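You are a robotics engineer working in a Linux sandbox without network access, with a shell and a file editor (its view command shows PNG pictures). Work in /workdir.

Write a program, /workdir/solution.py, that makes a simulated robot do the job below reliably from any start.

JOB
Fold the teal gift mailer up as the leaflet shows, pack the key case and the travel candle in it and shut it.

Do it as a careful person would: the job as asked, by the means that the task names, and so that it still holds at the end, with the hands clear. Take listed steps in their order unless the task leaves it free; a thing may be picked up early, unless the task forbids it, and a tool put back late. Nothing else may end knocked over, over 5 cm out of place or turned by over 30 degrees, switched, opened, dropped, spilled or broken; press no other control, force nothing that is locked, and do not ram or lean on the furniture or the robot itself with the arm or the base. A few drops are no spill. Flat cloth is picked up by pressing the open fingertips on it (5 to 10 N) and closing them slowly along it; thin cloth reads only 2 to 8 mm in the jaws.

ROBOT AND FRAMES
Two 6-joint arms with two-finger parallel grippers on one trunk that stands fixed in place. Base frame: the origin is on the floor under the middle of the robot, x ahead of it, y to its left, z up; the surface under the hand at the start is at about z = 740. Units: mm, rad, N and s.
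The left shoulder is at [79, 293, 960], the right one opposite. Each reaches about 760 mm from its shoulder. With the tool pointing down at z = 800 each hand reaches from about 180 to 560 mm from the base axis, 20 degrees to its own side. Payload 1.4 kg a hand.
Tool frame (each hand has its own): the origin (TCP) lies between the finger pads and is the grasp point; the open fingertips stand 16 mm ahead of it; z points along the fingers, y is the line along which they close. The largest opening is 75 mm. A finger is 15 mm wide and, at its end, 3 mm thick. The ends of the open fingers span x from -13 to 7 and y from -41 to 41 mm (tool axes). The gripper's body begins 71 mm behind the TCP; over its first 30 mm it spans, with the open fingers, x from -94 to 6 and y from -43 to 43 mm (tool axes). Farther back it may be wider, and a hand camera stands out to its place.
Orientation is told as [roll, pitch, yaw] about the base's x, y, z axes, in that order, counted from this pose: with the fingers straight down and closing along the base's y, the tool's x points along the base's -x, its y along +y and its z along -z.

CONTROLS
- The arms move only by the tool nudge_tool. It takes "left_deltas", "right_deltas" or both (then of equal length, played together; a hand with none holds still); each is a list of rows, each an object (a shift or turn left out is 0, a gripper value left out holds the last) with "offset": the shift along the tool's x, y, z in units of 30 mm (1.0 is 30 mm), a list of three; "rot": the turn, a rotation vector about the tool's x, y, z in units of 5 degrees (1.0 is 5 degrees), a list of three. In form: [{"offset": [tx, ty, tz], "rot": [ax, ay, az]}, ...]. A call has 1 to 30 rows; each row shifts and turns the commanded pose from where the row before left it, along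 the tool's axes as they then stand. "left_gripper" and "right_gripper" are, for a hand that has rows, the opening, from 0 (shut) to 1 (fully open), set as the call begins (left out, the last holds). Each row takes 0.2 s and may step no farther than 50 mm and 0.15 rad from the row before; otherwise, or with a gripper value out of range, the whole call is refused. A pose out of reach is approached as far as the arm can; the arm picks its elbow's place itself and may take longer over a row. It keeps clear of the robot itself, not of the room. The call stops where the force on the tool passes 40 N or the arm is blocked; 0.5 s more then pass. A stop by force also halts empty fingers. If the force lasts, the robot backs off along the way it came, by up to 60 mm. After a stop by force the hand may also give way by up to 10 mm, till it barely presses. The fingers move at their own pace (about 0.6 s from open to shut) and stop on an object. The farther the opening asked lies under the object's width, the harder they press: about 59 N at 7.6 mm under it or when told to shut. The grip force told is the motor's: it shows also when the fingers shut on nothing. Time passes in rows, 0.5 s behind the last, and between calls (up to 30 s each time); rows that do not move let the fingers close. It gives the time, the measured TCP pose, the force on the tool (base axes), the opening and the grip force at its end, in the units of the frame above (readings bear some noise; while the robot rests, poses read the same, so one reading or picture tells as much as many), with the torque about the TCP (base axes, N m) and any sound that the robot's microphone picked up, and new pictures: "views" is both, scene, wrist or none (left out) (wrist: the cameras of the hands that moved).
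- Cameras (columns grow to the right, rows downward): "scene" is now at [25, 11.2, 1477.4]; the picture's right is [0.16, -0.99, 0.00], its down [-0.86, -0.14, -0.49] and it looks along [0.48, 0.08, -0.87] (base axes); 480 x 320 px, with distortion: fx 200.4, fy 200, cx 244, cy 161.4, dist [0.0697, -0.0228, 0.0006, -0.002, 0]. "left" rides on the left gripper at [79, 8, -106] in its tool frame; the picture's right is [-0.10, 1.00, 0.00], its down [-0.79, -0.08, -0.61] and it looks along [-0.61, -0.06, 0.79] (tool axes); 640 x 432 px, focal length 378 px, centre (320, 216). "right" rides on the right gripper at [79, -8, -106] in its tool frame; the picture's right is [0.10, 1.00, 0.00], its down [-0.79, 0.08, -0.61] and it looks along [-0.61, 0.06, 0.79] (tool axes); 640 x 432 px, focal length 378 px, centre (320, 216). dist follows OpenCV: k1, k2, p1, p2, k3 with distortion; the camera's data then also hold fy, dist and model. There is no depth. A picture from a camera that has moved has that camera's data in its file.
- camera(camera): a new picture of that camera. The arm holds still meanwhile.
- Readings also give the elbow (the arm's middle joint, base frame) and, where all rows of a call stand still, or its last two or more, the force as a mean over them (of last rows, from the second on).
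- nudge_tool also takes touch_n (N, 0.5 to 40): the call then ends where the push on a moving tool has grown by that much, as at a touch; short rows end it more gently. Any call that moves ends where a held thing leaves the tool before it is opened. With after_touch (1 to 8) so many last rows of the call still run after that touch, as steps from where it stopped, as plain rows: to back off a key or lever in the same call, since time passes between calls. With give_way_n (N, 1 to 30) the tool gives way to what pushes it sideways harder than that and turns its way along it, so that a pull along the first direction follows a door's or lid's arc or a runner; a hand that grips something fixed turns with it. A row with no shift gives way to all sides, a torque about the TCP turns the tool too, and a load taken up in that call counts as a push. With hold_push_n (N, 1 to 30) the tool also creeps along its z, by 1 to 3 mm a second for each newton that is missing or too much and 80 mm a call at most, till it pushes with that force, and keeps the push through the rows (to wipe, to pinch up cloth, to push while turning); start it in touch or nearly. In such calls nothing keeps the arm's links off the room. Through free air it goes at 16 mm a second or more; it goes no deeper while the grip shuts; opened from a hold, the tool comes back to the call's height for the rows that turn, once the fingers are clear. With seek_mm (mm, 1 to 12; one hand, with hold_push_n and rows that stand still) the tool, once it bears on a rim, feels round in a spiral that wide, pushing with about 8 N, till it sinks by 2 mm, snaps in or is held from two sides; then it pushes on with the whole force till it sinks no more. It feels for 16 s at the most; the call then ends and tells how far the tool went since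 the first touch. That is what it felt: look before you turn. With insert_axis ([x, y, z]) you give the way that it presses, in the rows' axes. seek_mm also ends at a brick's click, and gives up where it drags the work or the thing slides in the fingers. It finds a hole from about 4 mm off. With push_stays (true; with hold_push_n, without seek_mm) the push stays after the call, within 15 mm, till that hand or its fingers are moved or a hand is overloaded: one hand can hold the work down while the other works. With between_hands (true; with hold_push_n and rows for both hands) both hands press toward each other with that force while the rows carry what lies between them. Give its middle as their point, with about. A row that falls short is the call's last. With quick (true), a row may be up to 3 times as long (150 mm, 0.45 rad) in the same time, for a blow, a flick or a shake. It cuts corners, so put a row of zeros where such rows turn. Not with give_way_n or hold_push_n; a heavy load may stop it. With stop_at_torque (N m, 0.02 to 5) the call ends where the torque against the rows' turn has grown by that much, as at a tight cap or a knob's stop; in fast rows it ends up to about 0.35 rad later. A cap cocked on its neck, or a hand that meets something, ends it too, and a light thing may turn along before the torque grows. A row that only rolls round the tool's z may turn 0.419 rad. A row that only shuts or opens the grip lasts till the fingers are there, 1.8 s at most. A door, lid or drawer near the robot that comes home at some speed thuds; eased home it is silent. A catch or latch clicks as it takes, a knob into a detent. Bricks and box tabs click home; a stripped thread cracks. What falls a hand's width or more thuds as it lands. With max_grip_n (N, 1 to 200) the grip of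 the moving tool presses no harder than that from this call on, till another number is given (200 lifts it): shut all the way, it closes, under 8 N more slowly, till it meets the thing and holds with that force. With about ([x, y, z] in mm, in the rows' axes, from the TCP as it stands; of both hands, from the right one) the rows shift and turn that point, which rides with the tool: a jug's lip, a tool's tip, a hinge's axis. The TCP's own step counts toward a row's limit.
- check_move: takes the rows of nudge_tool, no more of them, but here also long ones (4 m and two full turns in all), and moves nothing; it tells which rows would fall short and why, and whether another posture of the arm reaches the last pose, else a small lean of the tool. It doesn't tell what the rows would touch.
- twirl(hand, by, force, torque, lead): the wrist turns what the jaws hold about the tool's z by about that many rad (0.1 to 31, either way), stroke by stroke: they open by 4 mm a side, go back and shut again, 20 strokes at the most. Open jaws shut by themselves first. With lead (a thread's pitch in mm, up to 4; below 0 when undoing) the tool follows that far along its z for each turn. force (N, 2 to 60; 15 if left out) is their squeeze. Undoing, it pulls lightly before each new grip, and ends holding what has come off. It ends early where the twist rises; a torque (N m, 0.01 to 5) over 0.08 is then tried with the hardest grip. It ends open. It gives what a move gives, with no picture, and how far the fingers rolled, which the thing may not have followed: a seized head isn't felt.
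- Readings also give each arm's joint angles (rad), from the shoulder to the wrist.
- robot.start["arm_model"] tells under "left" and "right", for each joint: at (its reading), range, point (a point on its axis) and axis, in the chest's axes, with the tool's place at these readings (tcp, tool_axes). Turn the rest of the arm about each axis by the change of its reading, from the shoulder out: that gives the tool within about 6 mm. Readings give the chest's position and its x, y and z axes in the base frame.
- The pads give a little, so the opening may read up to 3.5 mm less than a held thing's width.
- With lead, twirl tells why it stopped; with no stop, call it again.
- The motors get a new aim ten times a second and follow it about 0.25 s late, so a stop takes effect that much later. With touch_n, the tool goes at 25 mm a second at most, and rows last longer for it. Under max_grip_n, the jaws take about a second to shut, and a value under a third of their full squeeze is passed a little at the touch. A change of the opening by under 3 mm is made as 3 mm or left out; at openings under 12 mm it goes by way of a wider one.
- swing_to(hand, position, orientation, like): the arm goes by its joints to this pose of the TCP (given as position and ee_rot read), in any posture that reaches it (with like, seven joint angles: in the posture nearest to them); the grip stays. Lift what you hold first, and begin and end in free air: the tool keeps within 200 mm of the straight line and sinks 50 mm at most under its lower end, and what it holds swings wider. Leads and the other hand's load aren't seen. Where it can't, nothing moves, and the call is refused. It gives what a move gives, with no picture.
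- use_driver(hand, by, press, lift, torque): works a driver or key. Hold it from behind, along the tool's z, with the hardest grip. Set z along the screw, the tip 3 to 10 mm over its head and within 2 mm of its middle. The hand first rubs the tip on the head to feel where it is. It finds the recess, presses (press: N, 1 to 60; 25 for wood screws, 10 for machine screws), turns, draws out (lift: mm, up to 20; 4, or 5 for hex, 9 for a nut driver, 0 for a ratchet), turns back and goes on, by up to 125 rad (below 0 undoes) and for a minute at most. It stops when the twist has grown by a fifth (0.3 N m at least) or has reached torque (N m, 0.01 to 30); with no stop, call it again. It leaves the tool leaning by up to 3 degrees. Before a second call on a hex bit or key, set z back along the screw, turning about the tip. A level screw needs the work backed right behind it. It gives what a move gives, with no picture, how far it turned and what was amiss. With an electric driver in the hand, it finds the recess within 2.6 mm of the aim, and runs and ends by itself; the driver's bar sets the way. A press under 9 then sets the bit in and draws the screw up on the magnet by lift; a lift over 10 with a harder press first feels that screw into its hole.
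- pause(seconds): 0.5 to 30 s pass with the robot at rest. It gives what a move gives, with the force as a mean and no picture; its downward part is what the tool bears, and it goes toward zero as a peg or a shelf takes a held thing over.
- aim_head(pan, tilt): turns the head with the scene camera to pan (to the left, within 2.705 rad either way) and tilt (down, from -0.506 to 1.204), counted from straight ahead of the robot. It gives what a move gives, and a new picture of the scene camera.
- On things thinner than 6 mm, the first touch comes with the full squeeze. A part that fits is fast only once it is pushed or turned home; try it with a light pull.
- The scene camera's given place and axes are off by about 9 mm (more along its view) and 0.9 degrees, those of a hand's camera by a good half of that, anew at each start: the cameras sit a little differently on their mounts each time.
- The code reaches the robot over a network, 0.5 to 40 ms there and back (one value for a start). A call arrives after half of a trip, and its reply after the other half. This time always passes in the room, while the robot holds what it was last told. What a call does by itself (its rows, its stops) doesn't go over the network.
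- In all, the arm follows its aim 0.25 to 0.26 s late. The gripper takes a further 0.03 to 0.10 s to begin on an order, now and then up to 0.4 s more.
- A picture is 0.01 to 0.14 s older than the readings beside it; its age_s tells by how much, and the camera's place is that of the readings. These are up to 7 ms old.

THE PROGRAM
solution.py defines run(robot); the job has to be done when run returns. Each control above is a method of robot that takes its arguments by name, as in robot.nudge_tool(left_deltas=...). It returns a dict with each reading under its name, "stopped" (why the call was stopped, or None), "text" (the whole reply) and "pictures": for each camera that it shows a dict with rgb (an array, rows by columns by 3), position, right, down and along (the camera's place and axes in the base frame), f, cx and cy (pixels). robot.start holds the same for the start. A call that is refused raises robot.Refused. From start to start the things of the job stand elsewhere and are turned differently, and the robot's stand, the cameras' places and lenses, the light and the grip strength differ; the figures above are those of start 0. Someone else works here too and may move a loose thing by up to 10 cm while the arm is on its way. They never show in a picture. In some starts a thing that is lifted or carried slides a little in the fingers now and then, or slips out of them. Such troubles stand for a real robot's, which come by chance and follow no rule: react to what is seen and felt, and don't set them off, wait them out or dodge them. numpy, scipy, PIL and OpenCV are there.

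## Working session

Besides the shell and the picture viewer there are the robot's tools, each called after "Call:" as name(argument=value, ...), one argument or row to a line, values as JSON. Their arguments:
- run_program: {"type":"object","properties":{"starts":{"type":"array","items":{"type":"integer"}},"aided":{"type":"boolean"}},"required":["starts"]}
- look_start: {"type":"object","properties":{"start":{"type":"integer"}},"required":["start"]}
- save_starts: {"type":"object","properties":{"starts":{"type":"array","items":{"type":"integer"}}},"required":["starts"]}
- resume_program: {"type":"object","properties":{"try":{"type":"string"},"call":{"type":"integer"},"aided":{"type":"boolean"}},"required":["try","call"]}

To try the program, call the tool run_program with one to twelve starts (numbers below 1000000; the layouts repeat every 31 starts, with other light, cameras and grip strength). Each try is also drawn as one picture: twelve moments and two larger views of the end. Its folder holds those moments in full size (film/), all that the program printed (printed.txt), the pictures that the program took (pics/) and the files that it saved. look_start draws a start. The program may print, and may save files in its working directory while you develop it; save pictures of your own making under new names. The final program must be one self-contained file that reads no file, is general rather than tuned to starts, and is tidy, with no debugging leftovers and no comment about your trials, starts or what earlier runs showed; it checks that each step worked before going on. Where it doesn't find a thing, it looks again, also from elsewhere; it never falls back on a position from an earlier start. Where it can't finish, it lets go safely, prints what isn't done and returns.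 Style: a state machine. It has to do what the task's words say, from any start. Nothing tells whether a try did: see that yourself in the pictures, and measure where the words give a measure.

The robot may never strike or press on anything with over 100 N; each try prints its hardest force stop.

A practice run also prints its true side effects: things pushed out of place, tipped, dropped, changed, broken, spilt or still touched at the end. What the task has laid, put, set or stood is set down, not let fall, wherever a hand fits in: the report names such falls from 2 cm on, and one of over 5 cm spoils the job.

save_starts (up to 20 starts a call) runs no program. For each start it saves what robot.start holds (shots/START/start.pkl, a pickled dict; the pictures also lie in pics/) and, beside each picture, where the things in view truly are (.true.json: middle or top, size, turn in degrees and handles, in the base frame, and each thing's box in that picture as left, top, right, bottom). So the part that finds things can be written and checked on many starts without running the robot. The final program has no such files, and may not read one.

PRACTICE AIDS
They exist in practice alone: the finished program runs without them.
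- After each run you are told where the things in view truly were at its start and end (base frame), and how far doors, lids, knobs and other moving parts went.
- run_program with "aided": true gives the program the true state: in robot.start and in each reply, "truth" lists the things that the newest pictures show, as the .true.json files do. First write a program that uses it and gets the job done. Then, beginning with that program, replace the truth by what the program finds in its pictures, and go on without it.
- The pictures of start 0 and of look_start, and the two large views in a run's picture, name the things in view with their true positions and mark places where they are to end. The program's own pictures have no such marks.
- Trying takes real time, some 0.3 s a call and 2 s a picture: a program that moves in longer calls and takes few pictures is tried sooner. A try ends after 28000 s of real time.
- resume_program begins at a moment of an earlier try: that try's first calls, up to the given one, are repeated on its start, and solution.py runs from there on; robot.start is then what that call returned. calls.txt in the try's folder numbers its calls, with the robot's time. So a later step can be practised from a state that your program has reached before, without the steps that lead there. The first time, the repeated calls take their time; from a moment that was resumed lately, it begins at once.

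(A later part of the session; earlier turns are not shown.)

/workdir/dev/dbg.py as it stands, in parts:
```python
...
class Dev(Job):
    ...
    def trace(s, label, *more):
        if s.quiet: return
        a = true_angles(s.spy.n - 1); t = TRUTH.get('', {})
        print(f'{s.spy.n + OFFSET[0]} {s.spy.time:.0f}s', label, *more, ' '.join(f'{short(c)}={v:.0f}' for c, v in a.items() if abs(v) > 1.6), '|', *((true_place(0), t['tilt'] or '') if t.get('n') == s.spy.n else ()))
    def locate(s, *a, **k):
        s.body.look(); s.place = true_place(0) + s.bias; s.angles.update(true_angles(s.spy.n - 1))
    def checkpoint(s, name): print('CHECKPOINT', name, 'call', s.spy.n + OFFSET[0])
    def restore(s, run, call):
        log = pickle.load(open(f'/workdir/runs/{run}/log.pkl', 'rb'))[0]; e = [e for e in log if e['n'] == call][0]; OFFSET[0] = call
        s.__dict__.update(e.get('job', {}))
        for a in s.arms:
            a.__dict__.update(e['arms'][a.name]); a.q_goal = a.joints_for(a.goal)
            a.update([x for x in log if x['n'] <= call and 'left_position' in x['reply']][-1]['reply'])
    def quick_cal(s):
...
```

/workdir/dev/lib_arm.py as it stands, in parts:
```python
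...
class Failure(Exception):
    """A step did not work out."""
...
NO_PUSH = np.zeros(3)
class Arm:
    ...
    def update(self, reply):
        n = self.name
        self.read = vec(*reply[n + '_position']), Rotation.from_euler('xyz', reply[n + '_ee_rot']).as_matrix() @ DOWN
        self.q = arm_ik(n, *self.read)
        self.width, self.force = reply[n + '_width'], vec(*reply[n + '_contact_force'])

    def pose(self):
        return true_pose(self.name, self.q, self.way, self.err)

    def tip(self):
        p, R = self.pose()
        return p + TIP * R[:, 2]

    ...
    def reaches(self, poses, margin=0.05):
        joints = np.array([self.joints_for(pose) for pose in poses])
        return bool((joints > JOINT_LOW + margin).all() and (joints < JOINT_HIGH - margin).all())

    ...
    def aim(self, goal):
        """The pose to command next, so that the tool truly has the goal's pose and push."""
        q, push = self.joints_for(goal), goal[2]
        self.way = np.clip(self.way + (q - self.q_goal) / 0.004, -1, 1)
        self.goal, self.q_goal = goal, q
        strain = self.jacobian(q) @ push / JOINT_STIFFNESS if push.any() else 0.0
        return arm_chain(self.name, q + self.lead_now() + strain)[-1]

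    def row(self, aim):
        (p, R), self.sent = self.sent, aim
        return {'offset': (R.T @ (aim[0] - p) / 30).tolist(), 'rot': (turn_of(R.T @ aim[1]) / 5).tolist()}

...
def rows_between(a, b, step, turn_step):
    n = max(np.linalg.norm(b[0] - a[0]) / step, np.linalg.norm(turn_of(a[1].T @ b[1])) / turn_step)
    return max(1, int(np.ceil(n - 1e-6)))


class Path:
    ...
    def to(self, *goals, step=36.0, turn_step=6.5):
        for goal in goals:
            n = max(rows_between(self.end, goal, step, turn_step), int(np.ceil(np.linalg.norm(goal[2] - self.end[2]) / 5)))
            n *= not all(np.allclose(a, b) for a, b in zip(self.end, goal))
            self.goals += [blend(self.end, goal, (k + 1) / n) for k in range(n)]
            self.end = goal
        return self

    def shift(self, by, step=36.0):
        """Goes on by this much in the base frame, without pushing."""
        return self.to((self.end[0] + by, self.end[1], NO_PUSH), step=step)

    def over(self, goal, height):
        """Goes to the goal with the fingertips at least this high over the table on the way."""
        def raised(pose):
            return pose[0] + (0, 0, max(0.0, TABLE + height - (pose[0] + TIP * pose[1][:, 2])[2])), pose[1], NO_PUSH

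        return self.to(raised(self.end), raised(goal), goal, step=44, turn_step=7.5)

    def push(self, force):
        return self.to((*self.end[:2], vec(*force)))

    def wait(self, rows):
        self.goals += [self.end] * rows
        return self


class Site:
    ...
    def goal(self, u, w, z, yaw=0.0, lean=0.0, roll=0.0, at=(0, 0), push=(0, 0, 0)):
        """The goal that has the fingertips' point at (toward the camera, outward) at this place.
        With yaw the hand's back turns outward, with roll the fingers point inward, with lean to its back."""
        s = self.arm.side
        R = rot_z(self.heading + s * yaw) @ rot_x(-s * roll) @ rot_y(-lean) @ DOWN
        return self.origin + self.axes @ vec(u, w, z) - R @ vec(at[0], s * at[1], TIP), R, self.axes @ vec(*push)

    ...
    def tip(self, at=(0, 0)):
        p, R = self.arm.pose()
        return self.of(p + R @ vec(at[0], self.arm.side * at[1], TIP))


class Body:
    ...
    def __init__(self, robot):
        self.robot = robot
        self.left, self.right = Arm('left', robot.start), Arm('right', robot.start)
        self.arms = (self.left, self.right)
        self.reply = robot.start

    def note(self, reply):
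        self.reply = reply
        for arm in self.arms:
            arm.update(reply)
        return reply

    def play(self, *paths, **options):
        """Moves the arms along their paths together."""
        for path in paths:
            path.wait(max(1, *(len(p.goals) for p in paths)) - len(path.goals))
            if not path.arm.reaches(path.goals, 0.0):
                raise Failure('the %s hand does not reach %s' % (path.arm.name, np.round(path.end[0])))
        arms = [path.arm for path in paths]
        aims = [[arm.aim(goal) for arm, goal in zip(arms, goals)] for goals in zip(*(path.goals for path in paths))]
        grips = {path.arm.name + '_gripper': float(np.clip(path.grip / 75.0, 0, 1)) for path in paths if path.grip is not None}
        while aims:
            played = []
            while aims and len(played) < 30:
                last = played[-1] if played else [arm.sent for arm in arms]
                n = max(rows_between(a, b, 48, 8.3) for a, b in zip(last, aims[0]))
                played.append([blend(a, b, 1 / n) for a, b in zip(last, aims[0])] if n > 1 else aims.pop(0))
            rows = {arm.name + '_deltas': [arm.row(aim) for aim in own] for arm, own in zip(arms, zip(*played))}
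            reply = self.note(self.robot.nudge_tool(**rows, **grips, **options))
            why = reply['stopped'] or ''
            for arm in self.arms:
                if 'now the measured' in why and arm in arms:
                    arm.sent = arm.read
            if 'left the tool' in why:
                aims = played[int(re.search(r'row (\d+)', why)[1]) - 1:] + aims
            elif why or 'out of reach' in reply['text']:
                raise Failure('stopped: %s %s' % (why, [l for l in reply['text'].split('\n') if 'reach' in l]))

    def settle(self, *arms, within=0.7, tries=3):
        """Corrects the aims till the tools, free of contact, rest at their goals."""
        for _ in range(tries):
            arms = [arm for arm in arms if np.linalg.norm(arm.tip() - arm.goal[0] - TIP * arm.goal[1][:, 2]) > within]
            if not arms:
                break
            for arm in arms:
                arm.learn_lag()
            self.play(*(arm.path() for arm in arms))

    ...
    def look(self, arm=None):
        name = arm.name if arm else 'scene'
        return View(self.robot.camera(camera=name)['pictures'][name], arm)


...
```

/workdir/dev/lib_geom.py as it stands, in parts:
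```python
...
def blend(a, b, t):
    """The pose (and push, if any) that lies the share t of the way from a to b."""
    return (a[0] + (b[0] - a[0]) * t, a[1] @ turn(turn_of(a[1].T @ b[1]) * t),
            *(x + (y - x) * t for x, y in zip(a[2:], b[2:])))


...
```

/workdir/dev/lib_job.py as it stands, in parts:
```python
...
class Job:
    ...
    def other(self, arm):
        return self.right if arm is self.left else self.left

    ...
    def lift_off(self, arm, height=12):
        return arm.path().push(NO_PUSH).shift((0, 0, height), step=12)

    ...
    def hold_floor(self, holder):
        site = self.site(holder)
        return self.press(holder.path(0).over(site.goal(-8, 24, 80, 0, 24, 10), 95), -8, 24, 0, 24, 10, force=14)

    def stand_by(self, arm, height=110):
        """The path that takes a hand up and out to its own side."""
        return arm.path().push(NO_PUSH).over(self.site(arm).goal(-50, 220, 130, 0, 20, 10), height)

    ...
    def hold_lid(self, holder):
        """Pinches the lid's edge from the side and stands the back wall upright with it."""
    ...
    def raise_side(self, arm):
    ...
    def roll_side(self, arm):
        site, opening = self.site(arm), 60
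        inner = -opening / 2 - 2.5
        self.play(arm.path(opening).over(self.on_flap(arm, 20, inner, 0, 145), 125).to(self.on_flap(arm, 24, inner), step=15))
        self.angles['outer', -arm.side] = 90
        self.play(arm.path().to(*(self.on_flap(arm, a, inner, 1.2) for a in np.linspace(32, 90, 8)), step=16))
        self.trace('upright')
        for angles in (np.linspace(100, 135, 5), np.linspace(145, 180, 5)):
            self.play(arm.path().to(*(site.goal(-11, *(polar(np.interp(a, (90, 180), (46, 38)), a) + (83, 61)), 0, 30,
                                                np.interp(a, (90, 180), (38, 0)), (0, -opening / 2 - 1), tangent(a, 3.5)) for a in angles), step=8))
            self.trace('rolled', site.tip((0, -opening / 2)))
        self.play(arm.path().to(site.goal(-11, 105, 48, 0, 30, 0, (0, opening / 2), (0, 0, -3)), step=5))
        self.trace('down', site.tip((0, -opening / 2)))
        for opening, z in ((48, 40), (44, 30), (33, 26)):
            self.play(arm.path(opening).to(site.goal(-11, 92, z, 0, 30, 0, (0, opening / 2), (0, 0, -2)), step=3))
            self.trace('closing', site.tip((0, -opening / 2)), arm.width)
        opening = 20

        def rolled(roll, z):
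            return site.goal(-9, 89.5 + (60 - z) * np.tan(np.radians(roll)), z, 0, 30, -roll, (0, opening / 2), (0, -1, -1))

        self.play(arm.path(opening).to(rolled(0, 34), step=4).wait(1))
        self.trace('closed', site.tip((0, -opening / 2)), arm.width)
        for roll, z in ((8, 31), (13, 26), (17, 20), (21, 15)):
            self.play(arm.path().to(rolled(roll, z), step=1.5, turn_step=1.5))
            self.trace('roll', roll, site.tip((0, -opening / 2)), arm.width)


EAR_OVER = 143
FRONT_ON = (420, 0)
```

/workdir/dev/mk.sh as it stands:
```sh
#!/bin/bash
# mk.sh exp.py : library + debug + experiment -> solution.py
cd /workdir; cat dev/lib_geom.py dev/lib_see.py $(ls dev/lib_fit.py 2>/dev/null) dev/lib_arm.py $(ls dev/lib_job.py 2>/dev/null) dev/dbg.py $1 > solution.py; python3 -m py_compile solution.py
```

Call:
resume_program(
  try="runs/053_start29",
  call=120,
  aided=true,
)

```text
start 29: the program ran to its end; ended at 353 s after 31 calls; force stops 0; side effects: gift is still touched; picture: runs/054_start29/film.png
truly, at the start (base frame, mm): teal gift mailer middle [440.0, 5.0, 741.0], turned 9.0 degrees; key case middle [272.0, 291.0, 748.0], turned 137.0 degrees; teal gift mailer inside top [440.0, 9.0, 743.0], turned 9.0 degrees; travel candle middle [431.0, -344.0, 749.0], turned -137.0 degrees; teal gift mailer left lid wing middle [318.0, 149.0, 741.0], turned to 0.0 degrees (shut 90.0, open 0.0); teal gift mailer lid middle [416.0, 164.0, 741.0], turned to -0.0 degrees (shut 90.0, open 0.0); teal gift mailer left front ear middle [346.0, -90.0, 741.0], turned to -0.0 degrees (shut 90.0, open 0.0); teal gift mailer tuck flap middle [404.0, 238.0, 741.0], turned to -0.0 degrees (shut 90.0, open 0.0); teal gift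 mailer left back ear middle [322.0, 67.0, 741.0], turned to 0.0 degrees (shut 90.0, open 0.0); teal gift mailer back wall middle [428.0, 85.0, 741.0], turned to -0.0 degrees (shut 90.0, open 0.0); teal gift mailer front wall middle [452.0, -75.0, 741.0], turned to 0.0 degrees (shut 90.0, open 0.0); teal gift mailer left outer wall middle [324.0, -13.0, 741.0], turned to -0.0 degrees (shut 90.0, open 0.0); teal gift mailer left wall top middle [291.0, -18.0, 741.0], turned to -0.0 degrees (shut 90.0, open 0.0); teal gift mailer right lid wing middle [513.0, 179.0, 741.0], turned to 0.0 degrees (shut 90.0, open 0.0); teal gift mailer left inner wall middle [259.0, -23.0, 741.0], turned to -0.0 degrees (shut 90.0, open 0.0); teal gift mailer right back ear middle [534.0, 100.0, 741.0], turned to 0.0 degrees (shut 90.0, open 0.0)
truly, at the end (base frame, mm): teal gift mailer middle [421.0, 0.0, 741.0], turned -89.0 degrees; key case middle [272.0, 291.0, 748.0], turned 137.0 degrees; teal gift mailer left front ear middle [390.0, 86.0, 770.0], turned to 86.4 degrees (shut 90.0, open 0.0); teal gift mailer front wall middle [369.0, -1.0, 771.0], turned to 88.4 degrees (shut 90.0, open 0.0); teal gift mailer right inner wall middle [423.0, -81.0, 773.0], turned to 98.2 degrees (shut 90.0, open 0.0); teal gift mailer left back ear middle [449.0, 87.0, 770.0], turned to 85.4 degrees (shut 90.0, open 0.0); teal gift mailer right front ear middle [393.0, -86.0, 770.0], turned to 89.4 degrees (shut 90.0, open 0.0); teal gift mailer right outer wall middle [423.0, -88.0, 771.0], turned to 89.6 degrees (shut 90.0, open 0.0); teal gift mailer back wall middle [473.0, 1.0, 771.0], turned to 89.8 degrees (shut 90.0, open 0.0); teal gift mailer left outer wall middle [419.0, 118.0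, 742.0], turned to 0.0 degrees (shut 90.0, open 0.0); teal gift mailer right wall top middle [423.0, -85.0, 801.0], turned to 81.0 degrees (shut 90.0, open 0.0); teal gift mailer left wall top middle [419.0, 151.0, 742.0], turned to -0.4 degrees (shut 90.0, open 0.0); teal gift mailer left lid wing middle [473.0, 99.0, 851.0], turned to -1.3 degrees (shut 90.0, open 0.0); teal gift mailer lid middle [474.0, 1.0, 850.0], turned to -0.8 degrees (shut 90.0, open 0.0); teal gift mailer left inner wall middle [418.0, 183.0, 741.0], turned to 0.3 degrees (shut 90.0, open 0.0); teal gift mailer right lid wing middle [476.0, -97.0, 851.0], turned to 0.0 degrees (shut 90.0, open 0.0)
truly, parts that move: teal gift mailer left lid wing turns from 90 (shut) to 0 (open) degrees: 0 at the start, -1.3 to 1.5 on the way, -1.3 at the end; teal gift mailer lid turns from 90 (shut) to 0 (open) degrees: -0 at the start, -0.9 to 4.9 on the way, -0.8 at the end; teal gift mailer left front ear turns from 90 (shut) to 0 (open) degrees: -0 at the start, -0 to 86.5 on the way, 86.4 at the end; teal gift mailer tuck flap turns from 90 (shut) to 0 (open) degrees: -0 at the start, -0 to 1.4 on the way, 1 at the end; teal gift mailer left back ear turns from 90 (shut) to 0 (open) degrees: 0 at the start, 0 to 85.5 on the way, 85.4 at the end; teal gift mailer back wall turns from 90 (shut) to 0 (open) degrees: -0 at the start, -0 to 91.3 on the way, 89.8 at the end; teal gift mailer front wall turns from 90 (shut) to 0 (open) degrees: 0 at the start, 0 to 88.4 on the way, 88.4 at the end; teal gift mailer left outer wall turns from 90 (shut) to 0 (open) degrees: -0 at the start, -0 to 0.5 on the way, 0 at the end
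123 306s free fr=83 ba=90 oR=90 tR=78 iR=101 feR=89 | [419.6   1.3 -88.3] 
128 313s touch [-7.9 83.9 63. ] fr=83 ba=90 oR=90 tR=80 iR=100 feR=89 | [419.6   1.3 -88.3] 
   SOUND 129 heard: click
129 314s press 4 [-8.  83.9 62.6] fr=88 ba=90 oR=90 tR=80 iR=99 feR=89 | [419.6   1.3 -88.3] 
130 315s press 8 [-8.1 84.2 62.2] fr=88 ba=90 oR=90 tR=80 iR=99 feR=89 | [419.6   1.3 -88.3] 
131 316s press 14 [-8.4 84.2 61.7] fr=88 ba=90 oR=90 tR=80 iR=99 feR=89 | [419.6   1.3 -88.3] 
132 318s press 20 [-8.5 84.3 60.8] fr=88 ba=90 oR=90 tR=81 iR=98 feR=89 | [419.6   1.3 -88.3] 
["left joints allow a turn about the tool's z of", "left joints allow a turn about the tool's z of", 'taken', 'heard']
133 320s free fr=88 ba=90 oR=90 tR=81 iR=98 feR=89 | [419.6   1.3 -88.3] 
CHECKPOINT first side call 136
142 337s under [-17.6 187.4  20.6] fr=88 ba=90 feL=86 beL=85 oR=90 tR=81 iR=98 feR=89 | [421.4   0.  -89. ] 
143 340s upright fr=88 ba=90 feL=86 beL=85 oR=90 tR=81 iR=98 feR=89 | [421.4   0.  -89. ] 
144 342s let go fr=88 ba=90 feL=86 beL=85 oR=90 tR=81 iR=98 feR=89 | [421.3   0.  -88.9] 
CHECKPOINT raised call 145
147 346s upright fr=88 ba=90 feL=86 beL=85 oR=90 tR=81 iR=98 feR=89 | [421.4   0.  -89. ] 
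148 348s rolled [-15.3  42.4  99.1] fr=88 ba=90 feL=86 beL=85 oR=90 tR=81 iR=98 feR=89 | [421.4   0.  -89. ] 
149 350s rolled [-17.3  47.1  61.6] fr=88 ba=90 feL=86 beL=85 oR=90 tR=81 iR=98 feR=89 | [421.4   0.  -89. ] 
150 351s down [-20.3  48.4  45.7] fr=88 ba=90 feL=86 beL=85 oR=90 tR=81 iR=98 feR=89 | [421.4   0.  -89. ] 
FAIL stopped:  ['left hand out of reach, approached as far as the arm can: row 2 (row 2: the arm would meet the other arm; short by 8.0 mm and 0.017 rad)']
```

```bash
cd /workdir
python3 - <<'E'
import pickle,numpy as np
exec(open('dev/lib_geom.py').read())
np.set_printoptions(precision=1,suppress=True,linewidth=170)
L,P=pickle.load(open('runs/054_start29/log.pkl','rb'))
for e in L:
    r=e['reply']
    if 'left_position' in r and e['n']>120 and e['n']<146:
        a=e['arms']['left']
        print(e['n'],r['stopped'],np.array(r['left_position']),'sent',a['sent'][0],'goal',a['goal'][0],a['goal'][2],len(e['kw'].get('left_deltas',[])),np.array(r['left_contact_force']), r['left_width'],[l for l in r['text'].split('\n') if 'reach' in l or 'stop' in l])
E
```

```text
121 None [477.1 176.1 873.9] sent [468.  179.7 857.3] goal [469.9 181.9 861.1] [0. 0. 0.] 8 [-7.3 -2.2  0.4] 49.8 []
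122 None [372.7 225.  889.5] sent [365.7 223.3 889.2] goal [364.8 224.  883.5] [0. 0. 0.] 13 [-0.9  1.2 -2.9] 49.8 []
124 None [372.9 224.8 889.8] sent [365.7 223.3 889.2] goal [364.8 224.  883.5] [0. 0. 0.] 0 [ 0.2  0.7 -2.1] 49.8 []
125 None [373.  224.8 889.9] sent [365.7 223.3 889.2] goal [364.8 224.  883.5] [0. 0. 0.] 0 [ 0.1  0.4 -2.2] 49.8 []
126 None [373.  224.8 890. ] sent [365.7 223.3 889.2] goal [364.8 224.  883.5] [0. 0. 0.] 0 [ 1.6  0.2 -2.3] 49.8 []
127 None [373.  224.9 889.9] sent [365.7 223.3 889.2] goal [364.8 224.  883.5] [0. 0. 0.] 0 [ 0.3 -0.1 -2.6] 49.8 []
128 None [373.1 224.9 890. ] sent [365.7 223.3 889.2] goal [364.8 224.  883.5] [0. 0. 0.] 0 [ 0.3  0.5 -1.6] 49.8 []
129 None [373.2 224.8 890.1] sent [365.7 223.3 889.2] goal [364.8 224.  883.5] [0. 0. 0.] 0 [ 0.2  0.1 -1.9] 49.8 []
130 None [373.2 224.8 890.2] sent [365.7 223.3 889.2] goal [364.8 224.  883.5] [0. 0. 0.] 0 [ 0.2  0.1 -2. ] 49.8 []
131 None [373.3 224.8 890.3] sent [365.7 223.3 889.2] goal [364.8 224.  883.5] [0. 0. 0.] 0 [-0.9  0.3 -1. ] 49.8 []
132 None [373.4 224.7 890.4] sent [365.7 223.3 889.2] goal [364.8 224.  883.5] [0. 0. 0.] 0 [ 0.4  0.1 -1.1] 49.8 []
133 None [373.7 224.6 890.7] sent [365.7 223.3 889.2] goal [364.8 224.  883.5] [0. 0. 0.] 0 [ 0.   1.6 -1.9] 49.8 []
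135 None [374.  224.5 891.1] sent [365.7 223.3 889.2] goal [364.8 224.  883.5] [0. 0. 0.] 0 [ 0.   1.2 -2.6] 49.8 []
137 None [392.9 190.1 774.8] sent [372.6 197.6 759.3] goal [379.5 200.9 763.4] [0. 0. 0.] 6 [-0.2  1.3  1.6] 39.9 []
138 None [377.1 189.4 764.9] sent [354.4 199.3 750.6] goal [379.5 200.9 763.4] [0. 0. 0.] 1 [0.  0.8 1.2] 39.9 []
139 None [371.6 191.4 764.2] sent [351.2 201.5 750.9] goal [379.5 200.9 763.4] [0. 0. 0.] 1 [-2.   1.2  1.2] 39.9 []
140 None [385.2 188.3 767. ] sent [370.9 196.8 754.9] goal [379.5 200.9 763.4] [0. 0. 0.] 1 [0.6 0.7 0.5] 39.9 []
141 None [384.2 170.8 788. ] sent [368.7 179.4 779.9] goal [380.1 193.  778.3] [ 0.  -1.2  0. ] 30 [ 1.7 -0.3 -2. ] 39.9 []
142 None [387.  179.6 781. ] sent [371.7 189.5 769.4] goal [380.1 193.  778.3] [ 0.  -1.2  0. ] 8 [-2.2 -2.5  3.5] 39.9 []
143 None [390.3  89.1 886.1] sent [383.8  87.9 867.9] goal [387.8  99.2 868.4] [ 0.  -1.2  0.2] 13 [-3.8  1.7 -0.4] 39.9 []
144 None [393.9 185.1 864.1] sent [385.2 186.7 858.3] goal [384.5 185.6 855.2] [0. 0. 0.] 6 [-0.5 -1.7 -0.5] 39.9 []
```

```bash
cd /workdir; python3 - <<'E'
s=open('dev/lib_arm.py').read()
a=s.index("    def note(self, reply):");b=s.index("    def settle(self")
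s=s[:a]+'''    def note(self, reply):
        self.reply = reply
        self.clicks += 'click' in str(reply.get('heard', ''))
        for arm in self.arms:
            arm.update(reply)
        return reply

    def play(self, *paths, **options):
        """Moves the arms along their paths together."""
        for path in paths:
            path.wait(max(1, *(len(p.goals) for p in paths)) - len(path.goals))
            if not path.arm.reaches(path.goals, 0.0):
                raise Failure('the %s hand does not reach %s' % (path.arm.name, np.round(path.end[0])))
        arms = [path.arm for path in paths]
        aims = [[arm.aim(goal) for arm, goal in zip(arms, goals)] for goals in zip(*(path.goals for path in paths))]
        grips = {path.arm.name + '_gripper': float(np.clip(path.grip / 75.0, 0, 1)) for path in paths if path.grip is not None}
        for _ in range(20):
            played = []
            while aims and len(played) < 30:
                last = played[-1] if played else [arm.sent for arm in arms]
                n = max(rows_between(a, b, 48, 8.3) for a, b in zip(last, aims[0]))
                played.append([blend(a, b, 1 / n) for a, b in zip(last, aims[0])] if n > 1 else aims.pop(0))
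            rows = {arm.name + '_deltas': [arm.row(aim) for aim in own] for arm, own in zip(arms, zip(*played))}
            reply = self.note(self.robot.nudge_tool(**rows, **grips, **options))
            why = reply['stopped'] or ''
            if 'left the tool' in why:
                idle = [arm for arm in self.arms if arm not in arms]
                aims = [row + [arm.sent for arm in idle] for row in played[int(re.search(r'row (\\d+)', why)[1]) - 1:] + aims]
                arms = arms + idle
                for arm in arms:
                    arm.sent = arm.read
            elif why or 'out of reach' in reply['text']:
                for arm in self.arms:
                    self.restart(arm, 'now the measured' in why)
                raise Failure(why or re.search(r'.*out of reach.*', reply['text'])[0])
            if not aims:
                return
        raise Failure('the move is stopped again and again')

    def restart(self, arm, aim_is_known):
        """After a move that was cut short, makes the arm's aim and goal the pose in which it stands."""
        if not aim_is_known:
            self.note(self.robot.swing_to(hand=arm.name, position=self.reply[arm.name + '_position'],
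                                          orientation=self.reply[arm.name + '_ee_rot'], like=self.reply[arm.name + '_joint angles']))
        arm.sent, arm.q_goal, arm.goal = arm.read, arm.q, (*arm.pose(), NO_PUSH)

'''+s[b:]
s=s.replace("        self.reply = robot.start\n","        self.reply, self.clicks = robot.start, 0\n")
s=s.replace('''        if not aim_is_known:
            self.note(self.robot.swing_to(hand=arm.name, position=self.reply[arm.name + '_position'],
                                          orientation=self.reply[arm.name + '_ee_rot'], like=self.reply[arm.name + '_joint angles']))
        arm.sent, arm.q_goal, arm.goal = arm.read, arm.q, (*arm.pose(), NO_PUSH)
''','''        arm.sent, arm.q_goal, arm.goal = arm.read, arm.q, (*arm.pose(), NO_PUSH)
        if not aim_is_known:
            position, orientation, joints = (self.reply[arm.name + key] for key in ('_position', '_ee_rot', '_joint angles'))
            self.note(self.robot.swing_to(hand=arm.name, position=position, orientation=orientation, like=joints))
''')
open('dev/lib_arm.py','w').write(s)

s=open('dev/lib_job.py').read()
a=s.index("        self.play(arm.path().to(site.goal(-11, 105, 48");b=s.index("EAR_OVER = 143")
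s=s[:a]+'''        self.angles.update({('top', -arm.side): 90, ('inner', -arm.side): 30})
        self.play(arm.path().to(site.goal(-11, 105, 48, 0, 30, 0, (0, opening / 2), (0, 0, -3)), step=5))
        self.trace('down', site.tip((0, -opening / 2)))
        self.seat_tab(arm)

    def seat_tab(self, arm):
        """Draws the inner wall against the outer one, stroking it down so that its tab drops into the slot."""
        site = self.site(arm)

        def astride(opening, z, roll=0.0, clear=0.0):
            return site.goal(-10, 89.5 + clear + (60 - z) * np.tan(np.radians(roll)), z, 0, 30, -roll, (0, opening / 2), (0, 0, -2))

        for opening, z in ((46, 42), (32, 39), (19, 37)):
            self.play(arm.path(opening).to(astride(opening, z, 0, 2), step=4).wait(1))
            self.trace('closing', site.tip((0, -opening / 2)), arm.width)
        for roll, z in ((8, 33), (13, 28), (17, 22), (20, 17), (22, 13)):
            self.play(arm.path().to(astride(19, z, roll), step=1.5, turn_step=1.5))
            self.trace('roll', roll, site.tip((0, -opening / 2)), arm.width)
        self.angles.update({('top', -arm.side): 80, ('inner', -arm.side): 99})
        self.play(arm.path().to(astride(19, 10, 8), step=2.5, turn_step=3))
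        self.play(arm.path(44).to(site.goal(-10, 85, 10, 0, 30, 0)).wait(1).shift((0, 0, 70), step=24))
        self.trace('out')

    def release_lid(self, holder):
        self.play(holder.path(50).push(NO_PUSH).wait(2).shift(self.site(holder).axes @ (0, 100, 10)), max_grip_n=200)

    def press_side(self, arm):
        site = self.site(arm)
        self.play(arm.path(0).over(site.goal(-8, 84, 70, -60, 15, 0), 80).to(site.goal(-8, 84, 63, -60, 15, 0), step=3).push((0, 0, -10)).wait(2))
        self.trace('pressed', site.tip())
        self.play(self.lift_off(arm, 20))


'''+s[b:]
open('dev/lib_job.py','w').write(s)
s=open('dev/dbg.py').read()
s=s.replace("            a.update([x","            if 'now the measured' in str([x for x in log if x['n'] == call][0]['reply'].get('stopped')): print('RESTORED AT A STOP')\n            a.update([x")
open('dev/dbg.py','w').write(s)
E
cat > dev/x.py <<'E'
def experiment(j):
    j.restore('051_start29', 100)
    for arm in (j.right, j.left):
        holder = j.other(arm)
        if arm is j.left:
            j.play(j.hold_floor(holder)); j.locate()
            j.raise_side(arm); j.play(j.stand_by(holder)); j.locate(); j.checkpoint('raised')
            j.hold_lid(holder)
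        j.roll_side(arm); j.release_lid(holder); j.play(j.stand_by(holder)); j.locate(); j.checkpoint('rolled')
        j.press_side(arm)
    j.play(j.stand_by(j.left)); j.locate(); j.trace('done'); j.checkpoint('box')
E
dev/mk.sh dev/x.py
```

```text
(no output)
```

Call:
resume_program(
  try="runs/051_start29",
  call=100,
  aided=true,
)

```text
start 29: the program ran to its end; ended at 367 s after 49 calls; force stops 0; side effects: gift lid is still touched; gift right dust is still touched; gift left side is still touched; gift left inner is still touched; picture: runs/055_start29/film.png
truly, at the start (base frame, mm): teal gift mailer middle [440.0, 5.0, 741.0], turned 9.0 degrees; key case middle [272.0, 291.0, 748.0], turned 137.0 degrees; teal gift mailer inside top [440.0, 9.0, 743.0], turned 9.0 degrees; travel candle middle [431.0, -344.0, 749.0], turned -137.0 degrees; teal gift mailer left lid wing middle [318.0, 149.0, 741.0], turned to 0.0 degrees (shut 90.0, open 0.0); teal gift mailer lid middle [416.0, 164.0, 741.0], turned to -0.0 degrees (shut 90.0, open 0.0); teal gift mailer left front ear middle [346.0, -90.0, 741.0], turned to -0.0 degrees (shut 90.0, open 0.0); teal gift mailer tuck flap middle [404.0, 238.0, 741.0], turned to -0.0 degrees (shut 90.0, open 0.0); teal gift mailer left back ear middle [322.0, 67.0, 741.0], turned to 0.0 degrees (shut 90.0, open 0.0); teal gift mailer back wall middle [428.0, 85.0, 741.0], turned to -0.0 degrees (shut 90.0, open 0.0); teal gift mailer front wall middle [452.0, -75.0, 741.0], turned to 0.0 degrees (shut 90.0, open 0.0); teal gift mailer left outer wall middle [324.0, -13.0, 741.0], turned to -0.0 degrees (shut 90.0, open 0.0); teal gift mailer left wall top middle [291.0, -18.0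, 741.0], turned to -0.0 degrees (shut 90.0, open 0.0); teal gift mailer right lid wing middle [513.0, 179.0, 741.0], turned to 0.0 degrees (shut 90.0, open 0.0); teal gift mailer left inner wall middle [259.0, -23.0, 741.0], turned to -0.0 degrees (shut 90.0, open 0.0); teal gift mailer right back ear middle [534.0, 100.0, 741.0], turned to 0.0 degrees (shut 90.0, open 0.0)
truly, at the end (base frame, mm): teal gift mailer middle [426.0, -3.0, 742.0], turned -87.0 degrees; key case middle [272.0, 291.0, 748.0], turned 137.0 degrees; teal gift mailer inside top [430.0, -3.0, 743.0], turned -87.0 degrees; travel candle middle [431.0, -344.0, 749.0], turned -137.0 degrees; teal gift mailer right lid wing middle [482.0, -99.0, 851.0], turned to 1.5 degrees (shut 90.0, open 0.0); teal gift mailer left front ear middle [391.0, 79.0, 770.0], turned to 92.9 degrees (shut 90.0, open 0.0); teal gift mailer left wall top middle [421.0, 81.0, 802.0], turned to 72.1 degrees (shut 90.0, open 0.0); teal gift mailer left inner wall middle [422.0, 74.0, 774.0], turned to 99.4 degrees (shut 90.0, open 0.0); teal gift mailer right wall top middle [431.0, -88.0, 801.0], turned to 80.4 degrees (shut 90.0, open 0.0); teal gift mailer lid middle [477.0, 0.0, 851.0], turned to 1.7 degrees (shut 90.0, open 0.0); teal gift mailer right back ear middle [460.0, -86.0, 770.0], turned to 89.4 degrees (shut 90.0, open 0.0); teal gift mailer front wall middle [374.0, -6.0, 771.0], turned to 88.5 degrees (shut 90.0, open 0.0); teal gift mailer right inner wall middle [431.0, -84.0, 773.0], turned to 98.8 degrees (shut 90.0, open 0.0); teal gift mailer right outer wall middle [431.0, -91.0, 771.0], turned to 89.6 degrees (shut 90.0, open 0.0); teal gift mailer left lid wing middle [471.0, 98.0, 851.0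], turned to -0.5 degrees (shut 90.0, open 0.0); teal gift mailer tuck flap middle [475.0, -1.0, 926.0], turned to 1.1 degrees (shut 90.0, open 0.0)
truly, parts that move: teal gift mailer left lid wing turns from 90 (shut) to 0 (open) degrees: 0 at the start, -0.6 to 0.3 on the way, -0.5 at the end; teal gift mailer lid turns from 90 (shut) to 0 (open) degrees: -0 at the start, -0.1 to 2.9 on the way, 1.7 at the end; teal gift mailer left front ear turns from 90 (shut) to 0 (open) degrees: -0 at the start, -1 to 148.7 on the way, 92.9 at the end; teal gift mailer tuck flap turns from 90 (shut) to 0 (open) degrees: -0 at the start, -0 to 1.4 on the way, 1.1 at the end; teal gift mailer left back ear turns from 90 (shut) to 0 (open) degrees: 0 at the start, -1.2 to 147.1 on the way, 92.9 at the end; teal gift mailer back wall turns from 90 (shut) to 0 (open) degrees: -0 at the start, -0 to 89.2 on the way, 89.2 at the end; teal gift mailer front wall turns from 90 (shut) to 0 (open) degrees: 0 at the start, 0 to 90.4 on the way, 88.5 at the end; teal gift mailer left outer wall turns from 90 (shut) to 0 (open) degrees: -0 at the start, -0 to 90.6 on the way, 90.5 at the end
 feR=93 beR=95 | [415.7   2.5 -89.2] 
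112 296s roll 20 [-9.5 78.6 30.1] 19.8 fr=84 ba=88 li=3 beL=86 oR=90 tR=69 iR=107 feR=91 beR=92 | [416.3   2.8 -88.9] 
   SOUND 113 heard: click
113 297s roll 22 [-8.3 80.6 26.9] 20.1 fr=84 ba=88 li=3 beL=86 oR=90 tR=80 iR=101 feR=90 beR=90 | [416.3   2.8 -88.9] 
116 301s out fr=88 ba=89 li=2 beL=86 oR=90 tR=80 iR=99 feR=89 beR=89 | [416.8   2.8 -88.8] 
CHECKPOINT rolled call 119
120 310s pressed [-7.2 86.2 62. ] fr=88 ba=89 oR=90 tR=80 iR=99 feR=89 beR=89 | [421.    2.7 -86.1] 
129 329s under [-28.1 202.1  17.4] fr=88 ba=89 oL=8 tL=5 iL=4 beL=86 oR=90 tR=80 iR=99 feR=89 beR=89 | [421.    2.8 -86.1] 
130 332s upright fr=88 ba=89 oL=77 tL=7 iL=6 oR=90 tR=80 iR=99 feR=89 beR=89 | [421.    2.8 -86.1] 
131 334s let go fr=88 ba=89 beL=86 oR=90 tR=80 iR=99 feR=89 beR=89 | [421.    2.7 -86.1] 
CHECKPOINT raised call 133
134 341s round lid ba=89 oR=90 tR=80 iR=99 feR=89 beR=89 | [420.9   2.8 -86.1] 
135 344s pinched 2.4 ba=89 oR=90 tR=80 iR=99 feR=89 beR=89 | [420.3   3.1 -86.9] 
136 345s lid held [ 51.2  68.3 103.6] ba=89 oR=90 tR=80 iR=99 feR=89 beR=89 | [421.7   2.2 -87.1] 
138 350s upright oL=89 tL=4 iL=4 beL=89 oR=90 tR=80 iR=99 beR=89 | [421.3   2.3 -87.1] 
139 352s rolled [-22.   49.6  86.8] fr=88 oL=90 tL=50 iL=13 beL=90 oR=90 tR=80 iR=99 beR=89 | [421.4   1.9 -87. ] 
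140 353s rolled [-21.6  46.5  54.3] fr=88 oL=87 tL=96 iL=12 beL=89 oR=90 tR=80 iR=99 beR=89 | [421.4   1.9 -87. ] 
141 354s down [-20.9  46.9  44.2] fr=88 oL=88 tL=99 iL=22 beL=89 oR=90 tR=80 iR=99 beR=89 | [421.4   1.9 -87. ] 
142 356s closing [-17.5  46.   41.2] 46.5 fr=88 oL=88 tL=98 iL=25 beL=89 oR=90 tR=80 iR=99 beR=89 | [421.6   2.9 -87. ] 
143 357s closing [-15.2  59.4  38.5] 30.0 fr=88 oL=90 tL=99 iL=40 beL=90 oR=90 tR=80 iR=99 beR=89 | [421.6   2.7 -87.1] 
144 358s closing [-15.3  71.3  37.7] 18.6 fr=88 oL=90 tL=98 iL=61 beL=90 oR=90 tR=80 iR=99 beR=89 | [421.9   2.  -86.8] 
145 360s roll 8 [-15.4  70.5  36.4] 21.0 fr=88 oL=90 tL=96 iL=63 beL=90 oR=90 tR=80 iR=99 beR=89 | [421.9   2.  -86.8] 
146 362s roll 13 [-15.   70.9  35.2] 22.8 fr=88 oL=90 tL=96 iL=63 beL=90 oR=90 tR=80 iR=99 beR=89 | [421.9   2.  -86.8] 
147 364s roll 17 [-14.1  71.2  33.6] 24.3 fr=88 oL=91 tL=96 iL=64 beL=95 oR=90 tR=80 iR=99 beR=89 | [422.4   2.1 -87.1] 
148 365s roll 20 [-13.9  71.6  32.9] 25.2 fr=88 oL=91 tL=95 iL=64 beL=95 oR=90 tR=80 iR=99 beR=89 | [422.6   1.9 -87. ] 
FAIL stopped in row 4 (left hand): the arm was blocked; the commanded pose is now the measured one
```

```bash
cd /workdir
python3 - <<'E'
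s=open('dev/lib_job.py').read()
a=s.index("        def astride(opening");b=s.index("    def press_side")
s=s[:a]+'''        def astride(opening, z, roll=0.0, clear=0.0, push=0.0):
            return site.goal(-10, 89.5 + clear + (60 - z) * np.tan(np.radians(roll)), z, 0, 30, -roll, (0, opening / 2), (0, 0, -push))

        for opening, z, push in ((48, 38, 2), (42, 27, 2), (32, 23, 0), (17, 25, -1)):
            self.play(arm.path(opening).to(astride(opening, z, 0, 1.5, push), step=4).wait(1))
            self.trace('closing', site.tip((0, -opening / 2)), arm.width)
        clicks = self.body.clicks
        for roll, push in ((7, -1), (11, 3), (14, 6), (17, 8), (20, 8), (12, 9), (19, 10)):
            self.play(arm.path().to(astride(17, 25, roll, 0, push), turn_step=1.2))
            self.trace('roll', roll, site.tip((0, -opening / 2)), arm.width)
            if self.body.clicks > clicks:
                break
        self.angles.update({('top', -arm.side): 80, ('inner', -arm.side): 99})
        self.play(arm.path(44).to(site.goal(-10, 85, 25, 0, 30, 0)).wait(2).shift((0, 0, 60), step=24))
        self.trace('out')

    def release_lid(self, holder):
        self.play(holder.path(50).push(NO_PUSH), max_grip_n=200)
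        self.trace('open')
        self.play(holder.path().shift(self.site(holder).axes @ (0, 100, 10)))
        self.trace('away')

'''+s[b:]
open('dev/lib_job.py','w').write(s)
E
cat > dev/x.py <<'E'
def experiment(j):
    j.restore('055_start29', 141)
    arm, holder = j.left, j.right
    j.seat_tab(arm); j.release_lid(holder); j.play(j.stand_by(holder)); j.locate(); j.checkpoint('rolled')
    j.press_side(arm)
    j.play(j.stand_by(j.left)); j.locate(); j.trace('done'); j.checkpoint('box')
    for a in j.arms: j.body.look(a)
    for t in TRUTH.values(): print({k: v for k, v in t.items() if k in ('name', 'centre', 'now', 'top', 'size')}) if 'top' in t or 'inner' in t['name'] else 0
E
dev/mk.sh dev/x.py
```

```text
(no output)
```

Call:
resume_program(
  try="runs/055_start29",
  call=141,
  aided=true,
)

```text
start 29: the program ran to its end; ended at 384 s after 21 calls; force stops 0; side effects: none; picture: runs/056_start29/film.png
truly, at the start (base frame, mm): teal gift mailer middle [440.0, 5.0, 741.0], turned 9.0 degrees; key case middle [272.0, 291.0, 748.0], turned 137.0 degrees; teal gift mailer inside top [440.0, 9.0, 743.0], turned 9.0 degrees; travel candle middle [431.0, -344.0, 749.0], turned -137.0 degrees; teal gift mailer left lid wing middle [318.0, 149.0, 741.0], turned to 0.0 degrees (shut 90.0, open 0.0); teal gift mailer lid middle [416.0, 164.0, 741.0], turned to -0.0 degrees (shut 90.0, open 0.0); teal gift mailer left front ear middle [346.0, -90.0, 741.0], turned to -0.0 degrees (shut 90.0, open 0.0); teal gift mailer tuck flap middle [404.0, 238.0, 741.0], turned to -0.0 degrees (shut 90.0, open 0.0); teal gift mailer left back ear middle [322.0, 67.0, 741.0], turned to 0.0 degrees (shut 90.0, open 0.0); teal gift mailer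 back wall middle [428.0, 85.0, 741.0], turned to -0.0 degrees (shut 90.0, open 0.0); teal gift mailer front wall middle [452.0, -75.0, 741.0], turned to 0.0 degrees (shut 90.0, open 0.0); teal gift mailer left outer wall middle [324.0, -13.0, 741.0], turned to -0.0 degrees (shut 90.0, open 0.0); teal gift mailer left wall top middle [291.0, -18.0, 741.0], turned to -0.0 degrees (shut 90.0, open 0.0); teal gift mailer right lid wing middle [513.0, 179.0, 741.0], turned to 0.0 degrees (shut 90.0, open 0.0); teal gift mailer left inner wall middle [259.0, -23.0, 741.0], turned to -0.0 degrees (shut 90.0, open 0.0); teal gift mailer right back ear middle [534.0, 100.0, 741.0], turned to 0.0 degrees (shut 90.0, open 0.0)
truly, at the end (base frame, mm): teal gift mailer middle [426.0, 1.0, 741.0], turned -89.0 degrees; key case middle [272.0, 291.0, 748.0], turned 137.0 degrees; teal gift mailer inside top [430.0, 1.0, 743.0], turned -89.0 degrees; travel candle middle [431.0, -344.0, 749.0], turned -137.0 degrees; teal gift mailer right lid wing middle [480.0, -97.0, 851.0], turned to 0.2 degrees (shut 90.0, open 0.0); teal gift mailer right wall top middle [428.0, -85.0, 801.0], turned to 80.5 degrees (shut 90.0, open 0.0); teal gift mailer left lid wing middle [477.0, 100.0, 851.0], turned to -0.5 degrees (shut 90.0, open 0.0); teal gift mailer left wall top middle [425.0, 86.0, 801.0], turned to 80.2 degrees (shut 90.0, open 0.0); teal gift mailer right outer wall middle [428.0, -88.0, 771.0], turned to 89.6 degrees (shut 90.0, open 0.0); teal gift mailer left front ear middle [396.0, 85.0, 770.0], turned to 89.4 degrees (shut 90.0, open 0.0); teal gift mailer right inner wall middle [428.0, -81.0, 773.0], turned to 98.7 degrees (shut 90.0, open 0.0); teal gift mailer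 left outer wall middle [425.0, 89.0, 771.0], turned to 89.6 degrees (shut 90.0, open 0.0); teal gift mailer left inner wall middle [425.0, 82.0, 773.0], turned to 99.0 degrees (shut 90.0, open 0.0); teal gift mailer left back ear middle [455.0, 86.0, 770.0], turned to 89.4 degrees (shut 90.0, open 0.0); teal gift mailer lid middle [479.0, 1.0, 850.0], turned to 0.2 degrees (shut 90.0, open 0.0); teal gift mailer tuck flap middle [478.0, 1.0, 926.0], turned to 1.0 degrees (shut 90.0, open 0.0)
truly, parts that move: teal gift mailer left lid wing turns from 90 (shut) to 0 (open) degrees: 0 at the start, -0.6 to 0.3 on the way, -0.5 at the end; teal gift mailer lid turns from 90 (shut) to 0 (open) degrees: -0 at the start, -0 to 2.9 on the way, 0.2 at the end; teal gift mailer left front ear turns from 90 (shut) to 0 (open) degrees: -0 at the start, -0 to 90.1 on the way, 89.4 at the end; teal gift mailer tuck flap turns from 90 (shut) to 0 (open) degrees: -0 at the start, -0 to 1.4 on the way, 1 at the end; teal gift mailer left back ear turns from 90 (shut) to 0 (open) degrees: 0 at the start, 0 to 90 on the way, 89.4 at the end; teal gift mailer back wall turns from 90 (shut) to 0 (open) degrees: -0 at the start, -0 to 89.6 on the way, 89.6 at the end; teal gift mailer front wall turns from 90 (shut) to 0 (open) degrees: 0 at the start, 0 to 89.3 on the way, 89.3 at the end; teal gift mailer left outer wall turns from 90 (shut) to 0 (open) degrees: -0 at the start, -0 to 90.4 on the way, 89.6 at the end
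142 356s closing [-17.3  43.8  36.7] 48.3 fr=88 oL=88 tL=99 iL=28 feL=89 beL=89 oR=90 tR=80 iR=99 beR=89 | [421.6   2.9 -87. ] 
143 358s closing [-14.   48.9  28.3] 42.9 fr=88 ba=89 oL=90 tL=99 iL=39 feL=89 beL=89 oR=90 tR=80 iR=99 beR=89 | [421.6   2.6 -87.1] 
144 359s closing [-13.   58.3  25.5] 31.8 fr=88 ba=89 oL=90 tL=99 iL=51 feL=90 beL=90 oR=90 tR=80 iR=99 beR=89 | [422.    2.2 -86.9] 
146 362s closing [-10.6  72.5  27.6] 17.4 fr=88 oL=89 tL=76 iL=93 feL=89 beL=89 oR=90 tR=80 iR=99 beR=89 | [423.4   1.4 -87.1] 
147 364s roll 7 [-10.2  73.2  26.8] 17.1 fr=88 oL=90 tL=72 iL=99 feL=90 beL=90 oR=90 tR=80 iR=99 beR=89 | [423.4   1.7 -87.1] 
148 365s roll 11 [-10.6  74.6  25.6] 17.7 fr=88 oL=90 tL=70 iL=104 feL=90 beL=90 oR=90 tR=80 iR=99 beR=89 | [423.4   1.7 -87.1] 
149 366s roll 14 [-11.1  76.3  24.5] 17.7 fr=88 oL=90 tL=69 iL=107 feL=90 beL=90 oR=90 tR=80 iR=99 beR=89 | [423.4   1.7 -87.1] 
150 367s roll 17 [-11.2  78.   22.1] 17.7 fr=88 oL=90 tL=78 iL=102 feL=90 beL=90 oR=90 tR=80 iR=99 beR=89 | [423.4   1.7 -87.1] 
   SOUND 151 heard: click
151 368s roll 20 [-11.   78.6  21.5] 18.9 fr=88 oL=90 tL=80 iL=101 feL=90 beL=90 oR=90 tR=80 iR=99 beR=89 | [423.4   1.7 -87.1] 
152 371s out oL=90 tL=80 iL=99 feL=89 beL=90 oR=90 tR=80 iR=99 beR=89 | [422.    1.  -86.8] 
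153 372s open oL=90 tL=80 iL=99 feL=89 beL=90 oR=90 tR=80 iR=99 feR=89 beR=89 | [422.    1.  -86.8] 
154 373s away fr=89 ba=90 oL=90 tL=80 iL=99 feL=89 beL=90 oR=90 tR=80 beR=89 | [422.2   1.  -86.8] 
CHECKPOINT rolled call 156
157 380s pressed [-10.5  81.9  63.4] fr=89 ba=90 oL=90 tL=80 iL=99 feL=89 beL=89 tR=80 | [426.6   0.7 -89.1] 
160 384s done oL=90 tL=80 iL=99 feL=89 beL=89 oR=90 tR=80 iR=99 feR=89 beR=89 | [426.3   0.7 -89. ] 
CHECKPOINT box call 160
{'name': 'teal gift mailer inside', 'top': [430.0, 1.0, 743.0], 'size': [132.0, 76.0]}
{'name': 'teal gift mailer left inner wall', 'centre': [425.0, 82.0, 773.0], 'now': 99.0}
{'name': 'teal gift mailer right inner wall', 'centre': [428.0, -81.0, 773.0], 'now': 98.7}
```

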